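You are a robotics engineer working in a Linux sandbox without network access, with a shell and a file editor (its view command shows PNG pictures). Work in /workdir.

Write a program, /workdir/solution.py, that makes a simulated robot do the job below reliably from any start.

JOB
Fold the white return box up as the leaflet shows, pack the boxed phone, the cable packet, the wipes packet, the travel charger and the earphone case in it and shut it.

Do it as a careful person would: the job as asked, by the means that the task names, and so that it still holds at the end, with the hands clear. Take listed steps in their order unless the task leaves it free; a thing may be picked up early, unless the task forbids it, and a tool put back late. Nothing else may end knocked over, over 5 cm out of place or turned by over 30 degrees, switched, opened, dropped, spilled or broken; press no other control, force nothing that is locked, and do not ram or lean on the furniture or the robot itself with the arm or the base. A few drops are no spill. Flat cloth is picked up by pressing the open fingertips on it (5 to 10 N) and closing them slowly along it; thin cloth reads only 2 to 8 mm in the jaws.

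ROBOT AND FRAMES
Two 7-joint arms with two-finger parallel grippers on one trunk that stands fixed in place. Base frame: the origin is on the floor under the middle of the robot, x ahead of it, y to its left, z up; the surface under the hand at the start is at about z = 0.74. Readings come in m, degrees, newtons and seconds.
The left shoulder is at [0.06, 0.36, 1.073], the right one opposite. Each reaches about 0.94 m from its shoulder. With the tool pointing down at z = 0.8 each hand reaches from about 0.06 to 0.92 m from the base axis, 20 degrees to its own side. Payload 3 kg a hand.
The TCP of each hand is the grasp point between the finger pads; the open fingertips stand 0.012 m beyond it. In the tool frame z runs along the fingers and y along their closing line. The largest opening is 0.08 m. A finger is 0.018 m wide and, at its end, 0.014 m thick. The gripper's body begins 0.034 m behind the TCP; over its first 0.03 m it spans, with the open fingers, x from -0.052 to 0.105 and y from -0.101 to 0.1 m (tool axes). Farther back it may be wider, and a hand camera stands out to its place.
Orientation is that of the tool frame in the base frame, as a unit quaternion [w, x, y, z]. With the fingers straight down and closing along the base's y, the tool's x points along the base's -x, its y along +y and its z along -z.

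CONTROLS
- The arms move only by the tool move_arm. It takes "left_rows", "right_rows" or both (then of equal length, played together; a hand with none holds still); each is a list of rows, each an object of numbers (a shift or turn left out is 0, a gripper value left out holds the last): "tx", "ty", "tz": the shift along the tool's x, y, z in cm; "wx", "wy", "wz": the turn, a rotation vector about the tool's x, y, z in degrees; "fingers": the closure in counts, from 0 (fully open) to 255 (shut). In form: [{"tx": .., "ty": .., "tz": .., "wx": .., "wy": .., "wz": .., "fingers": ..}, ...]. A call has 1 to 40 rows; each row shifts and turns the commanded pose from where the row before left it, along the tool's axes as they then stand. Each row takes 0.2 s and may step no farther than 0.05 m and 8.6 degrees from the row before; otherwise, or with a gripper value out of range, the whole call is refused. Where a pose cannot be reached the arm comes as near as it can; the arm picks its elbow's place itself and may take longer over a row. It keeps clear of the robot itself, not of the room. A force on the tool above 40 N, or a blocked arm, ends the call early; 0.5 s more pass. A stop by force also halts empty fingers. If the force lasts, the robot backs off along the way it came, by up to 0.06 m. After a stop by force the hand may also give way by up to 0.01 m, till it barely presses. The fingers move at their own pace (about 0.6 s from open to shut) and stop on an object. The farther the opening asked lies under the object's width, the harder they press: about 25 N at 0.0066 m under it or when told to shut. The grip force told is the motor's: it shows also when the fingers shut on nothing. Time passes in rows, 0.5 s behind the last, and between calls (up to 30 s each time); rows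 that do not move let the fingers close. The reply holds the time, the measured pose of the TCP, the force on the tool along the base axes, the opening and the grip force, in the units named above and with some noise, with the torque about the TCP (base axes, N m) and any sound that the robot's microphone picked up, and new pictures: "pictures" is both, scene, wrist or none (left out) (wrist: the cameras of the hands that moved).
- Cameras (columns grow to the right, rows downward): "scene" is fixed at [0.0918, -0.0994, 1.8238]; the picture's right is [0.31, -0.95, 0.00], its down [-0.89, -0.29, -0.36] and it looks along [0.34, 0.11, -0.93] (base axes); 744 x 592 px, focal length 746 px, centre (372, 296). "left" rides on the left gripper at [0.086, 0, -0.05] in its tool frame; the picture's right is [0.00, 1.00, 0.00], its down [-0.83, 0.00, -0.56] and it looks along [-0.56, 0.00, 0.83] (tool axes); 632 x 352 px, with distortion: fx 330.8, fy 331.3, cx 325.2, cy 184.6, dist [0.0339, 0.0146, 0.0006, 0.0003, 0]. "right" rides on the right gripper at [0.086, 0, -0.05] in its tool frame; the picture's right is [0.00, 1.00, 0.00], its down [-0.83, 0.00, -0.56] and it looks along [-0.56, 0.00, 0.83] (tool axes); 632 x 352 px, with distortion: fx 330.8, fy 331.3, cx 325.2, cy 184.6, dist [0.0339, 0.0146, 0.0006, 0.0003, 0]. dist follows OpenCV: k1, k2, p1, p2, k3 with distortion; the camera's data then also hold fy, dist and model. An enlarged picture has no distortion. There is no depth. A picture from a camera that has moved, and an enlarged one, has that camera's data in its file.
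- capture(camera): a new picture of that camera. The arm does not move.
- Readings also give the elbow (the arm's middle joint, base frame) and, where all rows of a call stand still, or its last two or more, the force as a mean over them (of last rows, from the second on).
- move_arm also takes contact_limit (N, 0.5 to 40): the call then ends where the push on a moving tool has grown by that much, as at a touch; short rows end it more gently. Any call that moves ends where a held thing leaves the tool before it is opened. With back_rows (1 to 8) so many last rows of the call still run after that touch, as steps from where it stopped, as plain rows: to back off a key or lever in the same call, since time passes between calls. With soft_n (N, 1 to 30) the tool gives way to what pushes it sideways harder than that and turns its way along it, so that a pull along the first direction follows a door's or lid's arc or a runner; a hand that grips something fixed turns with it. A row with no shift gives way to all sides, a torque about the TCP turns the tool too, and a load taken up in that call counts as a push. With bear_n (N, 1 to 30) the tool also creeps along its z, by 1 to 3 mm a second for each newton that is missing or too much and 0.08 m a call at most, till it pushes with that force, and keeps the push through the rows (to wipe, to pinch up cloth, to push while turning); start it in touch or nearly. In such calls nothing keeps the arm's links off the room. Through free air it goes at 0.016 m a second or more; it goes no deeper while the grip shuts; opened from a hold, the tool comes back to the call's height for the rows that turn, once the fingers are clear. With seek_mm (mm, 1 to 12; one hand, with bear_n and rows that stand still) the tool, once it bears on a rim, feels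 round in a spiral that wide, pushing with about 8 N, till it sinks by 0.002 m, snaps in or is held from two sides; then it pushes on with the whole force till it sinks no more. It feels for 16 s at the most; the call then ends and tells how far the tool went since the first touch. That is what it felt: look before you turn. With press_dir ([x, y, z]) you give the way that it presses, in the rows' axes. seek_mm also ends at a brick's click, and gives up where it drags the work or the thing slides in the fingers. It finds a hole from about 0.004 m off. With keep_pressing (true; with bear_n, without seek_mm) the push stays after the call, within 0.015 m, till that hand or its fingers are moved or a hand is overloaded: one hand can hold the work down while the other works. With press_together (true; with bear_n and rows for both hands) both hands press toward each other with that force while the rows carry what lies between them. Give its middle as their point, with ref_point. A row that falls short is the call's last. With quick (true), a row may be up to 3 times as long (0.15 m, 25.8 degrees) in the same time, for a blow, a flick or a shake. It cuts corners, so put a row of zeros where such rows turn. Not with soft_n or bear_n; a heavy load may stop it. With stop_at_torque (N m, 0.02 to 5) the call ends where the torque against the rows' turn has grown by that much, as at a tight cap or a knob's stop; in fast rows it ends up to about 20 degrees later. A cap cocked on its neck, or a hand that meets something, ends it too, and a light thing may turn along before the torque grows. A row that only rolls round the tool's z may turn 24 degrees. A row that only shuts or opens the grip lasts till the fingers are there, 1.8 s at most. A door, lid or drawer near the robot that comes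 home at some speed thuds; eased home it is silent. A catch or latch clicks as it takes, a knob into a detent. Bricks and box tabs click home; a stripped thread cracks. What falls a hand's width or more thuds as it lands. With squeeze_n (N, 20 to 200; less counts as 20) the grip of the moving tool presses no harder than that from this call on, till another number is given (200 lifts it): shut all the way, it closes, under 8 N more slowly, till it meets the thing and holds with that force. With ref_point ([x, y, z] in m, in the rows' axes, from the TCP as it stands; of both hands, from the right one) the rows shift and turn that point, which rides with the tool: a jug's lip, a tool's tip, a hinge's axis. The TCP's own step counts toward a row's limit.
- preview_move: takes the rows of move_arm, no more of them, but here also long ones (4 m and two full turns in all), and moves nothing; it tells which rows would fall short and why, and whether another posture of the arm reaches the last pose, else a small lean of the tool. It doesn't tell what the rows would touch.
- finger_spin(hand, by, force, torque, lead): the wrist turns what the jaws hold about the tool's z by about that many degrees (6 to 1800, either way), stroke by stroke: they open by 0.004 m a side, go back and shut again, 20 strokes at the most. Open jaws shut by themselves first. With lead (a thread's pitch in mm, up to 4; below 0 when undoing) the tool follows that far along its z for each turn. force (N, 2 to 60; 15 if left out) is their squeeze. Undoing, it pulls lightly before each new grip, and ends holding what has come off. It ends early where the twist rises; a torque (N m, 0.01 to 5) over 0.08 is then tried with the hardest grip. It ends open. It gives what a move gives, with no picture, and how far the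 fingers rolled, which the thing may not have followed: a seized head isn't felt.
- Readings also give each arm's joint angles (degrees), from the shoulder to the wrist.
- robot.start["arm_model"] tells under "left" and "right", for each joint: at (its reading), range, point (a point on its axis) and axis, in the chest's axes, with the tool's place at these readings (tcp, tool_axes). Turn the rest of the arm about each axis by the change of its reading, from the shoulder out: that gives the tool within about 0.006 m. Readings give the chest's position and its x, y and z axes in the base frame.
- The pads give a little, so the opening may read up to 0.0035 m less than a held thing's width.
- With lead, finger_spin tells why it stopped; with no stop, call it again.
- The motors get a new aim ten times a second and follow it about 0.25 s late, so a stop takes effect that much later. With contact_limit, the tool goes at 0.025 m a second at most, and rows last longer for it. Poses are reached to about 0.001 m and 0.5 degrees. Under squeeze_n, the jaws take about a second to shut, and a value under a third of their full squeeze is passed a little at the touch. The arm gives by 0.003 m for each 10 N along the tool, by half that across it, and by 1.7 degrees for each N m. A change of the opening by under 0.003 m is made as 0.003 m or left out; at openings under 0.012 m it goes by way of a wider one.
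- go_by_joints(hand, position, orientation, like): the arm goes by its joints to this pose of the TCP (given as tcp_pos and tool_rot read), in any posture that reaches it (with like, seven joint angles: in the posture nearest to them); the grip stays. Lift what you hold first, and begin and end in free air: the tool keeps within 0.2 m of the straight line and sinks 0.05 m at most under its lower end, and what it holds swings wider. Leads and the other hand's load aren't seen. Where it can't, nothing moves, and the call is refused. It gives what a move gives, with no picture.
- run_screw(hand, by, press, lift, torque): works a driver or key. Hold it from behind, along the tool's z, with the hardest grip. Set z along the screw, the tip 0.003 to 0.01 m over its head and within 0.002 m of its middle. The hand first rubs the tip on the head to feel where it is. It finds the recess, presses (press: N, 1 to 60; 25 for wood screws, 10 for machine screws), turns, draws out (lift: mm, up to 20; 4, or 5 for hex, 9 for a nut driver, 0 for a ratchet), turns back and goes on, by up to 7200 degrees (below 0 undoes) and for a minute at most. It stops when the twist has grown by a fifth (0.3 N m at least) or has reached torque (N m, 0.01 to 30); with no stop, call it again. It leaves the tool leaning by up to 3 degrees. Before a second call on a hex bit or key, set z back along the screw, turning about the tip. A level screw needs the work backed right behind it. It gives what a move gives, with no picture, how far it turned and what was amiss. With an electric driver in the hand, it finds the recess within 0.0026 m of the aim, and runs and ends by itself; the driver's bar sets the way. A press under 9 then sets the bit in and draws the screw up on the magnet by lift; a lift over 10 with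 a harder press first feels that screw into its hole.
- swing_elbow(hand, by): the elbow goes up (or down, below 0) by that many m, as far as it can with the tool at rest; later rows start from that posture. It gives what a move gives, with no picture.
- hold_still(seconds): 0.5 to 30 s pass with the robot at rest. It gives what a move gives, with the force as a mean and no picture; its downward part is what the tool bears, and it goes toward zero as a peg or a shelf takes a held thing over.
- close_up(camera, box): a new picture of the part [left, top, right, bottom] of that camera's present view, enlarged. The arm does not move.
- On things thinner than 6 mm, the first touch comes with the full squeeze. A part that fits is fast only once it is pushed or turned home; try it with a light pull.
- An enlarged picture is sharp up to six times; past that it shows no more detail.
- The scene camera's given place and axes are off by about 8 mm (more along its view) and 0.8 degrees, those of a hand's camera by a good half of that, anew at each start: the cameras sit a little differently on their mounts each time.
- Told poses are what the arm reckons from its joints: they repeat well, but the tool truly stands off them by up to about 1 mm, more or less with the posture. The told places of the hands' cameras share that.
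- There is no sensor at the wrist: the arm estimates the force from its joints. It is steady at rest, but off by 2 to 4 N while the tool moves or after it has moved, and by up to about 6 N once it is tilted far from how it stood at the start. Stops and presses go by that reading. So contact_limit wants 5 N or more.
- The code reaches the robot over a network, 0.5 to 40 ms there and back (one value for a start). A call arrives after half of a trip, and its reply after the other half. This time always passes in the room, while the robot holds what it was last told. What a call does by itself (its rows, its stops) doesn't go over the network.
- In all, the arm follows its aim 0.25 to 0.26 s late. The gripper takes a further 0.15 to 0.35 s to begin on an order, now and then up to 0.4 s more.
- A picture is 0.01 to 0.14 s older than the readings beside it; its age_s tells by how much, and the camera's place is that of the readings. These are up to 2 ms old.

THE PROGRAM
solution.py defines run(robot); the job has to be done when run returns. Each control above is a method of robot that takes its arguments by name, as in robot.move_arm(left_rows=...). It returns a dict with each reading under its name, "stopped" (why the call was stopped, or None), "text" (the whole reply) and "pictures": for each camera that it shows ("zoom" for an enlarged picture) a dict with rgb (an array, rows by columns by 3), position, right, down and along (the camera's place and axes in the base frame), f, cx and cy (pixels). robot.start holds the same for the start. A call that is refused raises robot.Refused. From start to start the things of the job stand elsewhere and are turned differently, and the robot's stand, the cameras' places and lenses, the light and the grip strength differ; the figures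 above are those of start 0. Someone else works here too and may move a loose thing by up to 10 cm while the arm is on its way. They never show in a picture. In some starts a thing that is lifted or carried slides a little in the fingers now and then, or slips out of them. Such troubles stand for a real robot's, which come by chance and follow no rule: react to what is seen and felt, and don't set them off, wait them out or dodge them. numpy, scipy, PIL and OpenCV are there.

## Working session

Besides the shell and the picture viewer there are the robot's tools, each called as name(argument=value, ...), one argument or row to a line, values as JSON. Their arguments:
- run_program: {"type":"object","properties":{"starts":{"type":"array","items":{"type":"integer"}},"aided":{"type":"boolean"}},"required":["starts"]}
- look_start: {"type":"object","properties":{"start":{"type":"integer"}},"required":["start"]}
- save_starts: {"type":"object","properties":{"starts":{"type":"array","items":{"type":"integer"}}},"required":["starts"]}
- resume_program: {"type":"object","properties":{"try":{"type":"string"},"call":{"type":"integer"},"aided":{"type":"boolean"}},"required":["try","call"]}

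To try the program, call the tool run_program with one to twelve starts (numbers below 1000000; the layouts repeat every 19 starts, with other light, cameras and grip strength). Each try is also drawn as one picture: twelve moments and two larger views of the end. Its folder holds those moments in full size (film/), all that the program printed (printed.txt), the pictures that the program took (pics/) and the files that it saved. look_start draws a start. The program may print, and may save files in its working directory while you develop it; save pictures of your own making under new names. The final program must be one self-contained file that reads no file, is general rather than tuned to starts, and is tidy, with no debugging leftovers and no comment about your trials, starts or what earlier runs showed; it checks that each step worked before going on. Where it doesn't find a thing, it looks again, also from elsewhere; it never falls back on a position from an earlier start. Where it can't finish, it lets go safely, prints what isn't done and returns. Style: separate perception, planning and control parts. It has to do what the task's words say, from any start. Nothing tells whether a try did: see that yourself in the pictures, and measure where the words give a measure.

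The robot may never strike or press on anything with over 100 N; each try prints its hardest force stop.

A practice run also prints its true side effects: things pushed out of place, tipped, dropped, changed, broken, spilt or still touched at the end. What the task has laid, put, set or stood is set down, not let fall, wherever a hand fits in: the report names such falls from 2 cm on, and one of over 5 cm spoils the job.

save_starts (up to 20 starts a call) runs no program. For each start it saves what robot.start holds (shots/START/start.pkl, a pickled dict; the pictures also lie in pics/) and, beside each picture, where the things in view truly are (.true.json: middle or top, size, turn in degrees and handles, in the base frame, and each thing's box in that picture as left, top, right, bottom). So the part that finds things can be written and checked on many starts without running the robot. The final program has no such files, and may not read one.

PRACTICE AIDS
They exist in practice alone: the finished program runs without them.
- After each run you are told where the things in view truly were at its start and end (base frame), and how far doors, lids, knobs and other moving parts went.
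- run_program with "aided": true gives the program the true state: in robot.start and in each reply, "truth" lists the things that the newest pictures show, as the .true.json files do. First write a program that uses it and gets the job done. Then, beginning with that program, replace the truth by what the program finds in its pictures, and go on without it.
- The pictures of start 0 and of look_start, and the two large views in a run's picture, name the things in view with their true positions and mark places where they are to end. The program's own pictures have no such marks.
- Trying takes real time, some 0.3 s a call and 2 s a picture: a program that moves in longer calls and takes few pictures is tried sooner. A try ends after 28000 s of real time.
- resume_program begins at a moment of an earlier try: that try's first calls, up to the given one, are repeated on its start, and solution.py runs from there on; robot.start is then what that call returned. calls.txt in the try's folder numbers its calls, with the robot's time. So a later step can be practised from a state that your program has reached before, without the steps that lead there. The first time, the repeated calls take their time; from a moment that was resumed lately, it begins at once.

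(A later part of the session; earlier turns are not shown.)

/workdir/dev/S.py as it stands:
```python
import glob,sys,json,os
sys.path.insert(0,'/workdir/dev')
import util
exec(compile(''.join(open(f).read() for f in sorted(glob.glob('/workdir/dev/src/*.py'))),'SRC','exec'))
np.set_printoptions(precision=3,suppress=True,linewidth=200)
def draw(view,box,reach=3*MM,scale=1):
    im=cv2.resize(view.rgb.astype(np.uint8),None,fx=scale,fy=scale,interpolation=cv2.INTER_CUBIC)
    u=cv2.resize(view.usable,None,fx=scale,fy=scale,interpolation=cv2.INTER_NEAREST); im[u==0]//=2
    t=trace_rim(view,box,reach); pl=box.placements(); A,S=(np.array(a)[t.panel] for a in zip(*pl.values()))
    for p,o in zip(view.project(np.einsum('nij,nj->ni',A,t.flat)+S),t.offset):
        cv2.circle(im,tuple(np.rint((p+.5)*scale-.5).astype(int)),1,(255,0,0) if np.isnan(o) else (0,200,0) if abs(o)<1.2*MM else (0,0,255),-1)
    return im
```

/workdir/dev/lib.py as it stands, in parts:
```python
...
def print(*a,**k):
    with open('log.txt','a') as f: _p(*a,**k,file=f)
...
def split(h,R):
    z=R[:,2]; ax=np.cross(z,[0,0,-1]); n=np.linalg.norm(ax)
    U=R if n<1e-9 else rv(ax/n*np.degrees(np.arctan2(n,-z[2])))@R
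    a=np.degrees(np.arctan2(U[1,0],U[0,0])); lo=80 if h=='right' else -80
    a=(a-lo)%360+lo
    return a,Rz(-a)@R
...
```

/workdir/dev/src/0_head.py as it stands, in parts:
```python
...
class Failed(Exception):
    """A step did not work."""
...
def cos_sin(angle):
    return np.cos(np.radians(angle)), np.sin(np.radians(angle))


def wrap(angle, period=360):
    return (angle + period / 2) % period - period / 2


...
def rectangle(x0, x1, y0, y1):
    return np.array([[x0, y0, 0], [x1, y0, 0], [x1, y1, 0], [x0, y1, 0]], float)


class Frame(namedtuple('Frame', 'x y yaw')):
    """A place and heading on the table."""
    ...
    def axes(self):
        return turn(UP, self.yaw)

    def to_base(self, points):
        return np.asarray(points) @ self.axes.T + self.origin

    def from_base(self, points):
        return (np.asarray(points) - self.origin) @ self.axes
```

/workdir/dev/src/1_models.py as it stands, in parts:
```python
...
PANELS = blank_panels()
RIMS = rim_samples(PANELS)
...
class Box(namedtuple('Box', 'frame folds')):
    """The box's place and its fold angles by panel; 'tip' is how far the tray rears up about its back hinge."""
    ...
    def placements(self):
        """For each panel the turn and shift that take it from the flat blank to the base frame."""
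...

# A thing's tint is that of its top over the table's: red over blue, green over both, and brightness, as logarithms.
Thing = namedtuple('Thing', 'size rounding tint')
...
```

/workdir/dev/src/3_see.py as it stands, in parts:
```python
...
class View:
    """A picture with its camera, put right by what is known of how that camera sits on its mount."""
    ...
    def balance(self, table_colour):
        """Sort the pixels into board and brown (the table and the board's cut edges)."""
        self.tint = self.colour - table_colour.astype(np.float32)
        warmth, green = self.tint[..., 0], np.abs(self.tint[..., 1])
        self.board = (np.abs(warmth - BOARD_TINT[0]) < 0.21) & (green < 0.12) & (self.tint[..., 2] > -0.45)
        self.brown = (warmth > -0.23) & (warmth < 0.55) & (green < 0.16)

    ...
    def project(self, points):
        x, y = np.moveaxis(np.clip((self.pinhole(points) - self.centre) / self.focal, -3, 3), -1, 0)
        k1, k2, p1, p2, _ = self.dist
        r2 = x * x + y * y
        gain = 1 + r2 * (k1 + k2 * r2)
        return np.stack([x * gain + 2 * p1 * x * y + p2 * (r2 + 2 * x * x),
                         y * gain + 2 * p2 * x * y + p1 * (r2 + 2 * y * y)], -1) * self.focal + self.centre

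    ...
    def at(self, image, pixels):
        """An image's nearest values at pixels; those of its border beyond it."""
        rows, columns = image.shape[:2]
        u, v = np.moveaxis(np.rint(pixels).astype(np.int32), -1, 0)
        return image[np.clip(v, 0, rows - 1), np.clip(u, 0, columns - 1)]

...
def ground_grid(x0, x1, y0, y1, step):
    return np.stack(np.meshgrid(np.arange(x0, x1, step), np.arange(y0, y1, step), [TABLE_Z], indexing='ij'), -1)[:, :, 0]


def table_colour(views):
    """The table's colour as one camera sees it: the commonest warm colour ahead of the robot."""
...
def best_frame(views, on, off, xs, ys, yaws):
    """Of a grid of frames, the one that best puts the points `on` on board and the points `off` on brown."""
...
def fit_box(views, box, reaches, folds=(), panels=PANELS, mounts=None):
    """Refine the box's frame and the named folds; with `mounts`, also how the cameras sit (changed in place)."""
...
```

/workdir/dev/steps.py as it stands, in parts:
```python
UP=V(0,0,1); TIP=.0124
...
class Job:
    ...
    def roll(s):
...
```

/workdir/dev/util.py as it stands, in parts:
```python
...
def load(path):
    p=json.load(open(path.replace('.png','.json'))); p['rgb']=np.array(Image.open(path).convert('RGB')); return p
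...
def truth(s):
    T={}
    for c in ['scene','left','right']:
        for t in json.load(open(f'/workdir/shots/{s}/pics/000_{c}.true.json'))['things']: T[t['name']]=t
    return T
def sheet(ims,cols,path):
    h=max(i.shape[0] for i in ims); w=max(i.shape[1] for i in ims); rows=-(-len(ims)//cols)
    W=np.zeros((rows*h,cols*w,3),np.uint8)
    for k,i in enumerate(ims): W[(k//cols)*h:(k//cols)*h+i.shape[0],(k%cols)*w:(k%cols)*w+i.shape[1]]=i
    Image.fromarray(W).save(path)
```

```bash
cd /workdir; cd dev; python3 - <<'E'
m=open('src/1_models.py').read()
m=m[:m.index("# A thing's tint")].rstrip()+'''

    def points(self, panels=PANELS):
        """Points along the rims of these panels, in the base frame."""
        placed = self.placements()
        return np.concatenate([RIMS[name][0] @ placed[name][0].T + placed[name][1] for name in panels])


class Thing(namedtuple('Thing', 'size rounding low high')):
    """A thing to pack, with the bounds of its tint: warmth, greenness and brightness against the table's."""

    def footprint(self, frame, margin=0.0):
        length, width = self.size[:2] / 2 + margin
        return frame.to_base(rectangle(-length, length, -width, width))

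    def points(self, frame):
        """Points along the rim of its top, in the base frame."""
        corners = self.footprint(frame) + UP * self.size[2]
        return np.linspace(corners, np.roll(corners, 1, 0), 16).reshape(-1, 3)


THINGS = {'wipes packet': Thing(vec(55, 40, 18) * MM, 1 * MM, (-1.5, 0.28, -1.5), (-0.1, 1.5, 2)),
          'earphone case': Thing(vec(54, 42, 22) * MM, 8 * MM, (-0.6, -1.0, -0.6), (0.4, -0.15, 2)),
          'travel charger': Thing(vec(46, 34, 22) * MM, 3 * MM, (-0.9, -0.2, -4), (-0.22, 0.2, -0.35)),
          'cable packet': Thing(vec(80, 34, 20) * MM, 1 * MM, (0.6, 0.1, -1.2), (3, 1.2, 2)),
          'boxed phone': Thing(vec(132, 58, 17) * MM, 1 * MM, (-3, -0.3, -1.5), (-0.95, 0.3, 2))}
BOARD_WARMTH = -0.44
LEAFLET_WIDTH, LEAFLET_HEIGHT, LEAFLET_DEPTH = 0.42, 0.27, 0.125


class Room(namedtuple('Room', 'near right left leaflet')):
    """The bare table's near, right and left bounds (a wall stands on the right) and the leaflet's foot."""

    def inset(self, points):
        """How far points lie within the bare table."""
        return np.min([points[..., 0] - self.near, points[..., 1] - self.right, self.left - points[..., 1]], 0)

    def leaflet_gap(self, points):
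        """About how far points lie from the leaflet, which stands like a tent."""
        x, y, z = np.moveaxis(self.leaflet.from_base(points), -1, 0)
        slope = (np.abs(x - LEAFLET_DEPTH) - LEAFLET_DEPTH) * LEAFLET_HEIGHT + z * LEAFLET_DEPTH
        gaps = np.array([slope / np.hypot(LEAFLET_HEIGHT, LEAFLET_DEPTH), np.abs(y) - LEAFLET_WIDTH / 2])
        beside = np.where(gaps.min(0) > 0, np.hypot(*gaps), gaps.max(0))
        return np.maximum(beside, z - LEAFLET_HEIGHT)
'''
open('src/1_models.py','w').write(m)
s=open('src/3_see.py').read().replace('BOARD_TINT[0]','BOARD_WARMTH')
s+='''

# ---- the table and the leaflet ----

def find_room(views):
    step = 0.004
    grid = ground_grid(0.15, 1.1, -0.95, 0.8, step)
    brown = np.any([view.at(view.brown * view.usable, view.project(grid)) for view in views], 0)
    brown = cv2.morphologyEx(brown.astype(np.uint8), cv2.MORPH_OPEN, np.ones((3, 3), np.uint8))
    _, labels, stats, _ = cv2.connectedComponentsWithStats(brown)
    brown = (brown > 0) & (stats[labels, cv2.CC_STAT_AREA] > 0.01 / step ** 2)
    if not brown.any():
        raise Failed('the table is not in sight')
    xs, ys = grid[:, 0, 0], grid[0, :, 1]
    rows, columns = brown[brown.any(1)], brown[:, brown.any(0)]
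    near = np.percentile(xs[columns.argmax(0)], 20)
    right = np.percentile(ys[rows.argmax(1)], 30)
    left = np.percentile(ys[::-1][rows[:, ::-1].argmax(1)], 70)
    across = np.linspace(-0.2, 0.2, 21)
    paper = [(0.008, y, 0) for y in across]
    bare = [(-0.008, y, 0) for y in across] + [(0.004, k * y, 0) for k in (1, -1) for y in (0.22, 0.23, 0.24)]
    leaflet, _ = best_frame(views, np.array(paper), np.array(bare), np.arange(near + 0.34, near + 0.65, step),
                            np.arange(-0.45, 0.35, step), np.arange(-16, 16.1, 1))
    return Room(near, right, left, leaflet)


# ---- the things: a rounded block is fitted to each blob of the right colour ----

Sighting = namedtuple('Sighting', 'frame height misfit whole')
WAYS = np.column_stack(cos_sin(np.arange(0, 360, 10)))


def fit_thing(view, thing, outline, height):
    """Fit the thing, lying at about this height, to how far a blob's outline reaches in each direction."""
    tips = outline[(outline @ WAYS.T).argmax(0)]
    reach = (tips * WAYS).sum(1) + 0.5
    cut = view.at(cv2.erode(view.usable, np.ones((7, 7), np.uint8)), tips) == 0
    core = np.array(list(itertools.product((-1, 1), repeat=3))) * (thing.size / 2 - thing.rounding)

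    def errors(values):
        corners = Frame(*values[:3]).to_base(core + UP * (thing.size[2] / 2 + values[3]))
        scale = view.focal[0] / ((corners - view.position) @ view.axes[:, 2])
        error = (view.project(corners) @ WAYS.T + thing.rounding * scale[:, None]).max(0) - reach
        return np.append(np.where(cut, np.minimum(error, 0), error) / scale.mean(), (values[3] - height) / 2) / MM

    middle = view.ground(outline, height + thing.size[2] / 2).mean(0)
    best = min((least_squares(errors, [*middle[:2], yaw, height], x_scale=[MM, MM, 2, MM], loss='soft_l1', max_nfev=25)
                for yaw in (0, 45, 90, 135)), key=lambda fit: fit.cost)
    whole = 1 - cut.mean()
    return Sighting(Frame(*best.x[:3]), best.x[3], np.abs(best.fun).sum() / max(1, (~cut).sum()) * MM, whole)


def sight_thing(view, name, allowed, height=0.0):
    """The best sighting of the thing at a place that is `allowed`, or None."""
    thing = THINGS[name]
    mask = cv2.inRange(view.tint, thing.low, thing.high) * view.usable
    mask = cv2.morphologyEx(mask, cv2.MORPH_CLOSE, np.ones((3, 3), np.uint8))
    mask = cv2.morphologyEx(mask, cv2.MORPH_OPEN, np.ones((3, 3), np.uint8))
    sightings = []
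    for contour in cv2.findContours(mask, cv2.RETR_EXTERNAL, cv2.CHAIN_APPROX_NONE)[0]:
        hull = cv2.convexHull(contour)
        if cv2.contourArea(contour) < max(60, 0.55 * cv2.contourArea(hull)):
            continue
        ground = view.ground(hull, height + thing.size[2])
        share = cv2.contourArea(ground[:, :2].astype(np.float32)) / np.prod(thing.size[:2])
        if 0.3 < share < 3 and allowed(ground.mean(0)):
            sightings.append(fit_thing(view, thing, hull[:, 0].astype(float), height))
    sightings = [s for s in sightings if s.misfit < 2.5 * MM and s.whole > 0.3]
    return min(sightings, key=lambda s: s.misfit / s.whole, default=None)
'''
open('src/3_see.py','w').write(s)
E
cat > t_things.py <<'E'
from S import *
import time
for d in sorted(glob.glob('/workdir/runs/049_*')):
    TT=json.load(open(d+'/truth.json')); T=TT['T']; B=np.array(TT['B']); tf=Frame(*TT['c'][:2],np.degrees(np.arctan2(B[1,0],B[0,0])))
    fs=[f for f in sorted(glob.glob(d+'/pics/*.png')) if 'scene' not in f and 2<int(os.path.basename(f)[:3])<41]
    V=[View(util.load(f),f.split('_')[-1][:-4],.08) for f in fs]
    for h in HANDS:
        c=table_colour([v for v in V[:4] if v.camera==h])
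        for v in V:
            if v.camera==h: v.balance(c)
    M={h:np.zeros(6) for h in HANDS}; box=fit_box(V,Box(tf,{}),[12*MM,5*MM,2*MM,1.5*MM],mounts=M)
    t=time.time(); room=find_room(V[:4]); print(d[-8:],np.round(room[:3],3),np.round(room.leaflet,3),'%.1fs'%(time.time()-t))
    for n in THINGS:
        o=[]
        for f,v in zip(fs,V):
            s=sight_thing(v,n,lambda p:room.inset(p)>0 and room.leaflet_gap(p)>0)
            if s: o.append('%s(%.0f %.0f %.0fd h%.0f m%.1f w%.1f)'%(os.path.basename(f)[1:3],*((np.array(s.frame[:2])-T[n]['centre'][:2])*1000),wrap(s.frame.yaw-T[n]['yaw'],180),s.height*1000,s.misfit*1000,s.whole))
        print('  ',n[:5],*o)
    print('%.1fs'%(time.time()-t))
E
python3 t_things.py
```

```text
_start16 [ 0.386 -0.634  0.478] [ 0.834 -0.038 -7.   ] 0.4s
   wipes 04(-1 0 -1d h2 m0.5 w0.8) 08(-1 0 2d h3 m0.6 w1.0) 31(-1 1 2d h1 m0.3 w0.5)
   earph 04(-1 0 2d h2 m0.8 w1.0) 08(-0 0 -0d h0 m0.7 w1.0) 31(-2 5 -0d h7 m1.0 w0.8) 36(3 1 -3d h4 m1.0 w1.0)
   trave 04(23 -19 -2d h-48 m1.5 w1.0) 08(9 -8 -1d h-27 m1.5 w1.0) 36(-5 -7 1d h-5 m1.2 w0.6)
   cable 03(6 -0 -1d h-9 m0.8 w1.0) 04(6 8 -0d h-9 m1.0 w0.7) 07(3 -2 -1d h-5 m0.7 w1.0) 15(-0 -1 -1d h0 m0.2 w0.7) 20(-1 0 -0d h-2 m0.3 w1.0)
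   boxed 03(2 -2 -0d h-7 m0.6 w1.0) 04(4 10 1d h-12 m0.5 w1.0) 07(0 -2 0d h-4 m0.3 w1.0) 10(-1 -1 -0d h-0 m0.2 w0.5) 18(-0 -0 -1d h0 m0.1 w0.5) 20(-5 0 1d h-2 m0.4 w1.0) 23(-1 -0 -1d h-0 m0.2 w0.5)
1.0s
_start23 [ 0.334 -0.634  0.474] [ 0.75  0.05 -6.  ] 0.3s
   wipes 04(-1 -2 -0d h0 m0.6 w1.0) 08(0 -2 2d h0 m0.7 w1.0)
   earph 04(-3 -0 -2d h3 m0.8 w1.0) 08(-1 -0 -2d h0 m0.8 w0.6) 31(-3 2 -0d h3 m0.8 w0.5) 36(1 3 -1d h4 m1.0 w0.7)
   trave 04(49 -37 -4d h-78 m2.3 w1.0) 08(27 -17 -3d h-49 m1.9 w1.0)
   cable 03(9 -3 -2d h-9 m0.8 w1.0) 04(22 23 0d h-26 m1.3 w1.0) 07(10 -4 -1d h-11 m1.1 w1.0)
   boxed 03(5 -0 -1d h-9 m0.6 w1.0) 07(1 -0 0d h-0 m0.4 w0.5) 20(0 3 -1d h-2 m0.2 w0.7)
0.7s
9_start5 [ 0.434 -0.582  0.526] [ 0.918 -0.062  0.   ] 0.3s
   wipes 04(1 -1 0d h-1 m0.6 w1.0) 07(1 -3 2d h-0 m1.0 w0.6) 08(1 -0 1d h-1 m0.6 w1.0)
   earph 04(-6 0 -1d h9 m1.0 w1.0) 08(-1 -1 -1d h2 m0.9 w1.0) 15(-4 3 6d h4 m1.1 w0.6) 20(0 7 5d h9 m1.5 w0.7)
   trave 08(43 -17 7d h-63 m2.2 w1.0)
   cable 03(4 -1 -1d h-2 m0.8 w0.8) 07(9 -1 -1d h-3 m0.8 w1.0)
   boxed 03(8 5 -0d h-13 m1.1 w1.0) 07(5 2 -0d h-5 m0.8 w1.0)
0.7s
_start67 [ 0.386 -0.586  0.526] [0.858 0.014 1.   ] 0.4s
   wipes 03(1 -2 2d h-0 m1.0 w0.5) 04(2 -1 0d h2 m0.6 w1.0) 08(1 -0 1d h1 m0.5 w1.0)
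   earph 04(-2 1 -4d h6 m1.0 w1.0) 08(-0 -0 -3d h2 m0.7 w1.0)
   trave 07(66 -75 -6d h-72 m2.5 w1.0) 10(20 -34 3d h-26 m1.5 w0.9) 18(20 -34 5d h-25 m1.5 w0.9) 23(21 -36 6d h-28 m1.8 w0.8) 27(31 18 1d h-22 m1.2 w1.0) 34(33 18 1d h-23 m1.2 w1.0) 39(35 21 2d h-25 m1.6 w1.0)
   cable 03(7 -0 0d h-9 m1.0 w1.0) 04(3 2 2d h-0 m1.2 w0.4) 07(6 -2 -1d h-7 m0.7 w1.0)
   boxed 03(3 1 -0d h-9 m0.9 w1.0) 07(0 -2 0d h-3 m0.6 w0.7) 20(-5 5 -0d h-6 m0.6 w0.8)
1.1s
```

```bash
cd /workdir/dev; cat > t_zoom.py <<'E'
from S import *
ims=[]
for st,nums,n in ((67,('010','027','007'),'travel charger'),(16,('008','036'),'travel charger'),(23,('008',),'travel charger'),(16,('031','036'),'earphone case'),(5,('015',),'earphone case'),(16,('015',),'cable packet')):
    d='/workdir/runs/049_start%d'%st; T=json.load(open(d+'/truth.json'))['T']
    for k in nums:
        f=glob.glob(d+'/pics/%s*.png'%k)[0]; h=f.split('_')[-1][:-4]; v=View(util.load(f),h,.08)
        v.balance(table_colour([View(util.load(g),h,.08) for g in sorted(glob.glob(d+'/pics/00[3-8]_%s.png'%h))]))
        u=v.project(np.array(T[n]['centre'])).astype(int); r=int(.05*331/np.linalg.norm(v.position-T[n]['centre']))
        P=lambda a:cv2.resize(cv2.getRectSubPix(a,(2*r,2*r),tuple(map(float,u))),(150,150),interpolation=cv2.INTER_NEAREST)
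        m=cv2.inRange(v.tint,THINGS[n].low,THINGS[n].high)
        g=lambda a,lo,hi:np.dstack([P(((a-lo)/(hi-lo)*255).clip(0,255).astype(np.uint8))]*3)
        ims.append(np.vstack([P((255*(v.rgb/255)**.6).astype(np.uint8)),np.dstack([P(m)]*3),g(v.tint[...,0],-.8,.4),g(v.tint[...,2],-2,.5)]))
util.sheet(ims,10,'/workdir/pics/s.png')
E
python3 t_zoom.py
```

```text
(no output)
```

View /workdir/pics/s.png

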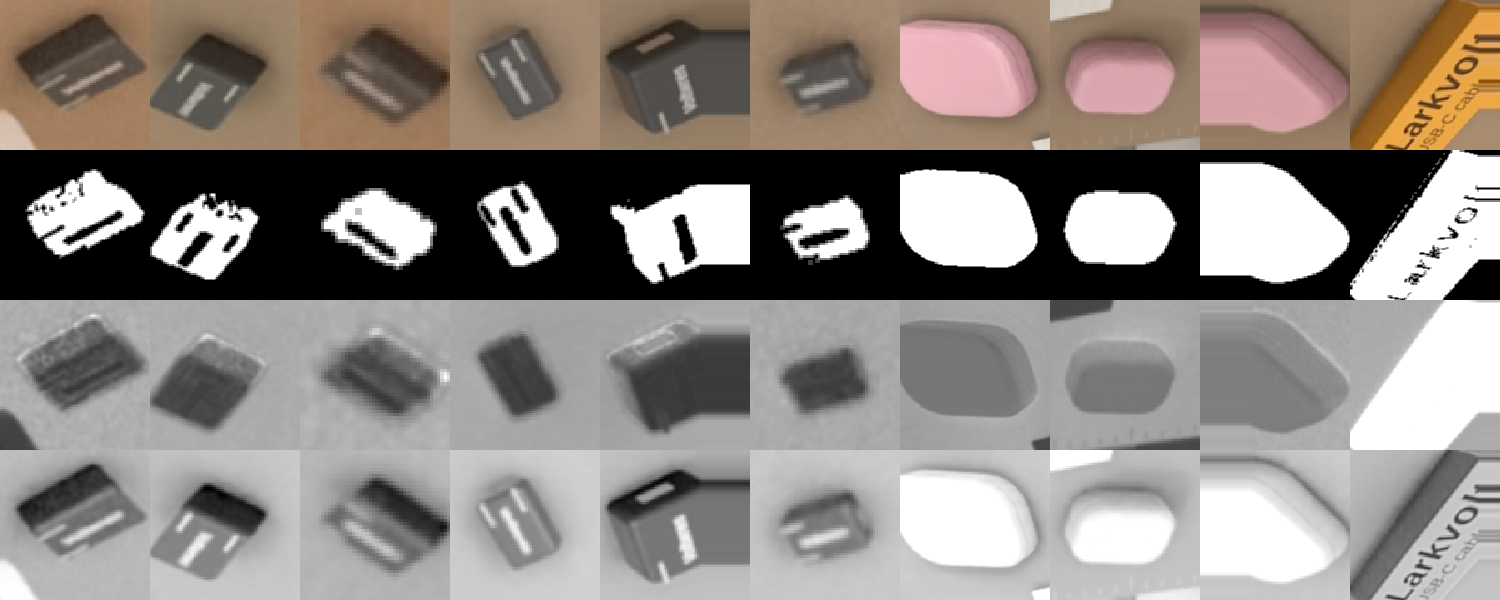

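```bash
cd /workdir/dev; python3 - <<'E'
m=open('src/1_models.py').read()
a=m.index("class Thing("); b=m.index("BOARD_WARMTH =")
m=m[:a]+'''class Thing(namedtuple('Thing', 'size corner edge coloured')):
    """A block with rounded corners and edges, and a test for its warmth, green and light against the table's."""

    def footprint(self, frame, margin=0.0):
        length, width = self.size[:2] / 2 + margin
        return frame.to_base(rectangle(-length, length, -width, width))

    def points(self, frame):
        """Points along the rim of its top, in the base frame."""
        corners = self.footprint(frame) + UP * self.size[2]
        return np.linspace(corners, np.roll(corners, 1, 0), 16).reshape(-1, 3)

    def core(self):
        """Points whose hull, grown by the edge radius, is its shape."""
        arc = np.column_stack([*cos_sin(np.linspace(0, 90, 5)), np.zeros(5)]) * (self.corner - self.edge)
        octant = arc + self.size / 2 - vec(self.corner, self.corner, self.edge)
        return np.concatenate([octant * k for k in itertools.product((-1, 1), repeat=3)]) + UP * self.size[2] / 2


THINGS = {
    'wipes packet': Thing(vec(55, 40, 18) * MM, 1 * MM, 1 * MM, lambda warm, green, light: (green > 0.28) & (warm < 0)),
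    'earphone case': Thing(vec(54, 42, 22) * MM, 13 * MM, 5 * MM,
                           lambda warm, green, light: (green < -0.15) & (warm > -0.65) & (light > -0.8)),
    'travel charger': Thing(vec(46, 34, 22) * MM, 2 * MM, 2 * MM,
                            lambda warm, green, light: (light + 1.5 * warm < -0.85) & (light < -0.25) & (warm > -0.9)
                            & (np.abs(green) < 0.25)),
    'cable packet': Thing(vec(80, 34, 20) * MM, 1 * MM, 1 * MM, lambda warm, green, light: (warm > 0.5) & (green > 0.05)),
    'boxed phone': Thing(vec(132, 58, 17) * MM, 1 * MM, 1 * MM,
                         lambda warm, green, light: (warm < -0.8) & (np.abs(green) < 0.3))}
'''+m[b:]
open('src/1_models.py','w').write(m)
s=open('src/3_see.py').read()
s=s[:s.index("Sighting = ")]+'''Sighting = namedtuple('Sighting', 'frame misfit whole')
WAYS = np.column_stack(cos_sin(np.arange(0, 360, 10)))


def fit_thing(view, thing, outline, height):
    """Fit the thing, lying at this height, to how far a blob's outline reaches in each direction."""
    tips = outline[(outline @ WAYS.T).argmax(0)]
    reach = (tips * WAYS).sum(1) + 0.5
    cut = view.at(cv2.erode(view.usable, np.ones((7, 7), np.uint8)), tips) == 0
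    core = thing.core() + UP * height

    def errors(values):
        x, y, yaw, blur = values
        points = Frame(x, y, yaw).to_base(core)
        scale = view.focal[0] / np.maximum((points - view.position) @ view.axes[:, 2], 0.01)
        error = (view.project(points) @ WAYS.T + thing.edge * scale[:, None]).max(0) - blur - reach
        return np.append(np.where(cut, np.minimum(error, 0), error) / scale.mean() / MM, 2 * blur)

    middle = view.ground(outline, height + thing.size[2] / 2).mean(0)
    best = min((least_squares(errors, [*middle[:2], yaw, 0], x_scale=[MM, MM, 2, 1], loss='soft_l1', max_nfev=25)
                for yaw in (0, 45, 90, 135)), key=lambda fit: fit.cost)
    return Sighting(Frame(*best.x[:3]), np.abs(best.fun).sum() / max(1, (~cut).sum()) * MM, 1 - cut.mean())


def sight_thing(view, name, allowed, height=0.0):
    """The best sighting of the thing at a place that is `allowed`, or None."""
    thing = THINGS[name]
    mask = thing.coloured(*np.moveaxis(view.tint, -1, 0)) * view.usable
    mask = cv2.morphologyEx(mask, cv2.MORPH_CLOSE, np.ones((3, 3), np.uint8))
    mask = cv2.morphologyEx(mask, cv2.MORPH_OPEN, np.ones((3, 3), np.uint8))
    sightings = []
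    for contour in cv2.findContours(mask, cv2.RETR_EXTERNAL, cv2.CHAIN_APPROX_NONE)[0]:
        hull = cv2.convexHull(contour)
        if cv2.contourArea(contour) < max(60, 0.55 * cv2.contourArea(hull)):
            continue
        ground = view.ground(hull, height + thing.size[2])
        share = cv2.contourArea(ground[:, :2].astype(np.float32)) / np.prod(thing.size[:2])
        if 0.3 < share < 3 and allowed(ground.mean(0)):
            sightings.append(fit_thing(view, thing, hull[:, 0].astype(float), height))
    sightings = [s for s in sightings if s.misfit < 2.5 * MM and s.whole > 0.3]
    return min(sightings, key=lambda s: s.misfit / s.whole, default=None)
'''
open('src/3_see.py','w').write(s)
t=open('t_things.py').read().replace(" h%.0f m"," m").replace("s.height*1000,","")
open('t_things.py','w').write(t)
E
python3 t_things.py
```

```text
_start16 [ 0.386 -0.634  0.478] [ 0.834 -0.038 -7.   ] 0.4s
   wipes 04(1 -1 -1d m0.5 w0.8) 08(0 -0 1d m0.5 w1.0) 31(1 -0 1d m0.3 w0.5)
   earph 04(-0 -0 1d m0.4 w1.0) 08(-1 0 0d m0.3 w1.0) 31(-1 0 -2d m0.5 w0.8) 36(-0 -0 -1d m0.3 w1.0)
   trave 04(-0 0 -5d m0.9 w1.0) 08(-0 -0 -0d m0.6 w1.0) 31(8 -5 87d m1.2 w0.4) 36(1 -0 -1d m0.5 w0.6)
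   cable 03(0 -1 -2d m0.6 w1.0) 04(1 0 0d m0.9 w0.7) 07(0 -1 -1d m0.8 w1.0) 15(-1 -1 0d m0.3 w0.7) 20(-0 -1 -0d m0.2 w1.0)
   boxed 03(-0 -0 0d m0.3 w1.0) 04(0 2 1d m0.5 w1.0) 07(-1 -0 0d m0.4 w1.0) 10(-1 -1 -1d m0.2 w0.5) 18(-1 -0 -1d m0.2 w0.5) 20(-2 -0 1d m0.3 w1.0) 23(-1 -0 -1d m0.1 w0.5)
1.2s
_start23 [ 0.334 -0.634  0.474] [ 0.75  0.05 -6.  ] 0.4s
   wipes 04(-1 -2 -0d m0.6 w1.0) 08(0 -2 2d m0.7 w1.0)
   earph 04(-2 -1 -2d m0.3 w1.0) 08(-1 0 -1d m0.4 w0.6) 31(-2 1 -1d m0.4 w0.4) 36(-3 0 -2d m0.4 w0.7)
   trave 04(-4 -1 -5d m0.7 w1.0) 08(-3 -1 -2d m0.8 w1.0) 31(-7 1 -8d m0.8 w0.5)
   cable 03(2 -2 -1d m0.7 w1.0) 04(2 -1 -0d m1.0 w1.0) 07(3 -1 -1d m0.7 w1.0)
   boxed 03(2 -1 -1d m0.5 w1.0) 07(1 0 -0d m0.3 w0.6) 15(4 1 -1d m0.3 w0.3) 20(1 2 -1d m0.2 w0.7)
1.0s
9_start5 [ 0.434 -0.582  0.526] [ 0.918 -0.062  0.   ] 0.4s
   wipes 04(0 -1 0d m0.6 w1.0) 07(1 -2 3d m0.9 w0.6) 08(1 -0 1d m0.6 w1.0)
   earph 04(0 -1 -0d m0.5 w1.0) 08(0 -1 0d m0.4 w1.0) 15(-1 -0 -0d m0.4 w0.6) 20(-1 -1 1d m0.6 w0.7)
   trave 04(-3 -1 7d m0.8 w1.0) 08(-3 -1 7d m0.9 w1.0) 13(-256 283 14d m2.5 w0.3)
   cable 03(2 -2 -1d m0.6 w0.8) 07(5 -1 -1d m0.5 w1.0)
   boxed 03(2 1 0d m0.8 w1.0) 07(3 1 -0d m0.7 w1.0)
0.9s
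_start67 [ 0.386 -0.586  0.526] [0.858 0.014 1.   ] 0.4s
   wipes 03(3 -2 7d m1.0 w0.5) 04(3 -1 1d m0.6 w1.0) 08(2 -0 1d m0.5 w1.0)
   earph 04(1 -1 -1d m0.4 w1.0) 08(1 -1 0d m0.3 w1.0)
   trave 04(0 -1 0d m0.8 w1.0) 07(0 -0 -3d m0.9 w1.0) 08(-1 -2 1d m0.7 w1.0) 10(-0 -1 -2d m0.8 w0.9) 18(-0 -1 -1d m0.8 w0.8) 23(-1 -1 -1d m0.6 w0.8) 27(1 -0 1d m0.6 w1.0) 34(1 -1 1d m0.6 w1.0) 39(1 -0 1d m0.6 w1.0)
   cable 03(-1 -1 0d m0.9 w1.0) 07(0 -1 -0d m0.4 w1.0)
   boxed 03(-0 -1 -0d m0.7 w1.0) 07(0 -1 0d m0.4 w0.7) 20(-1 -1 -0d m0.5 w0.8)
1.1s
```

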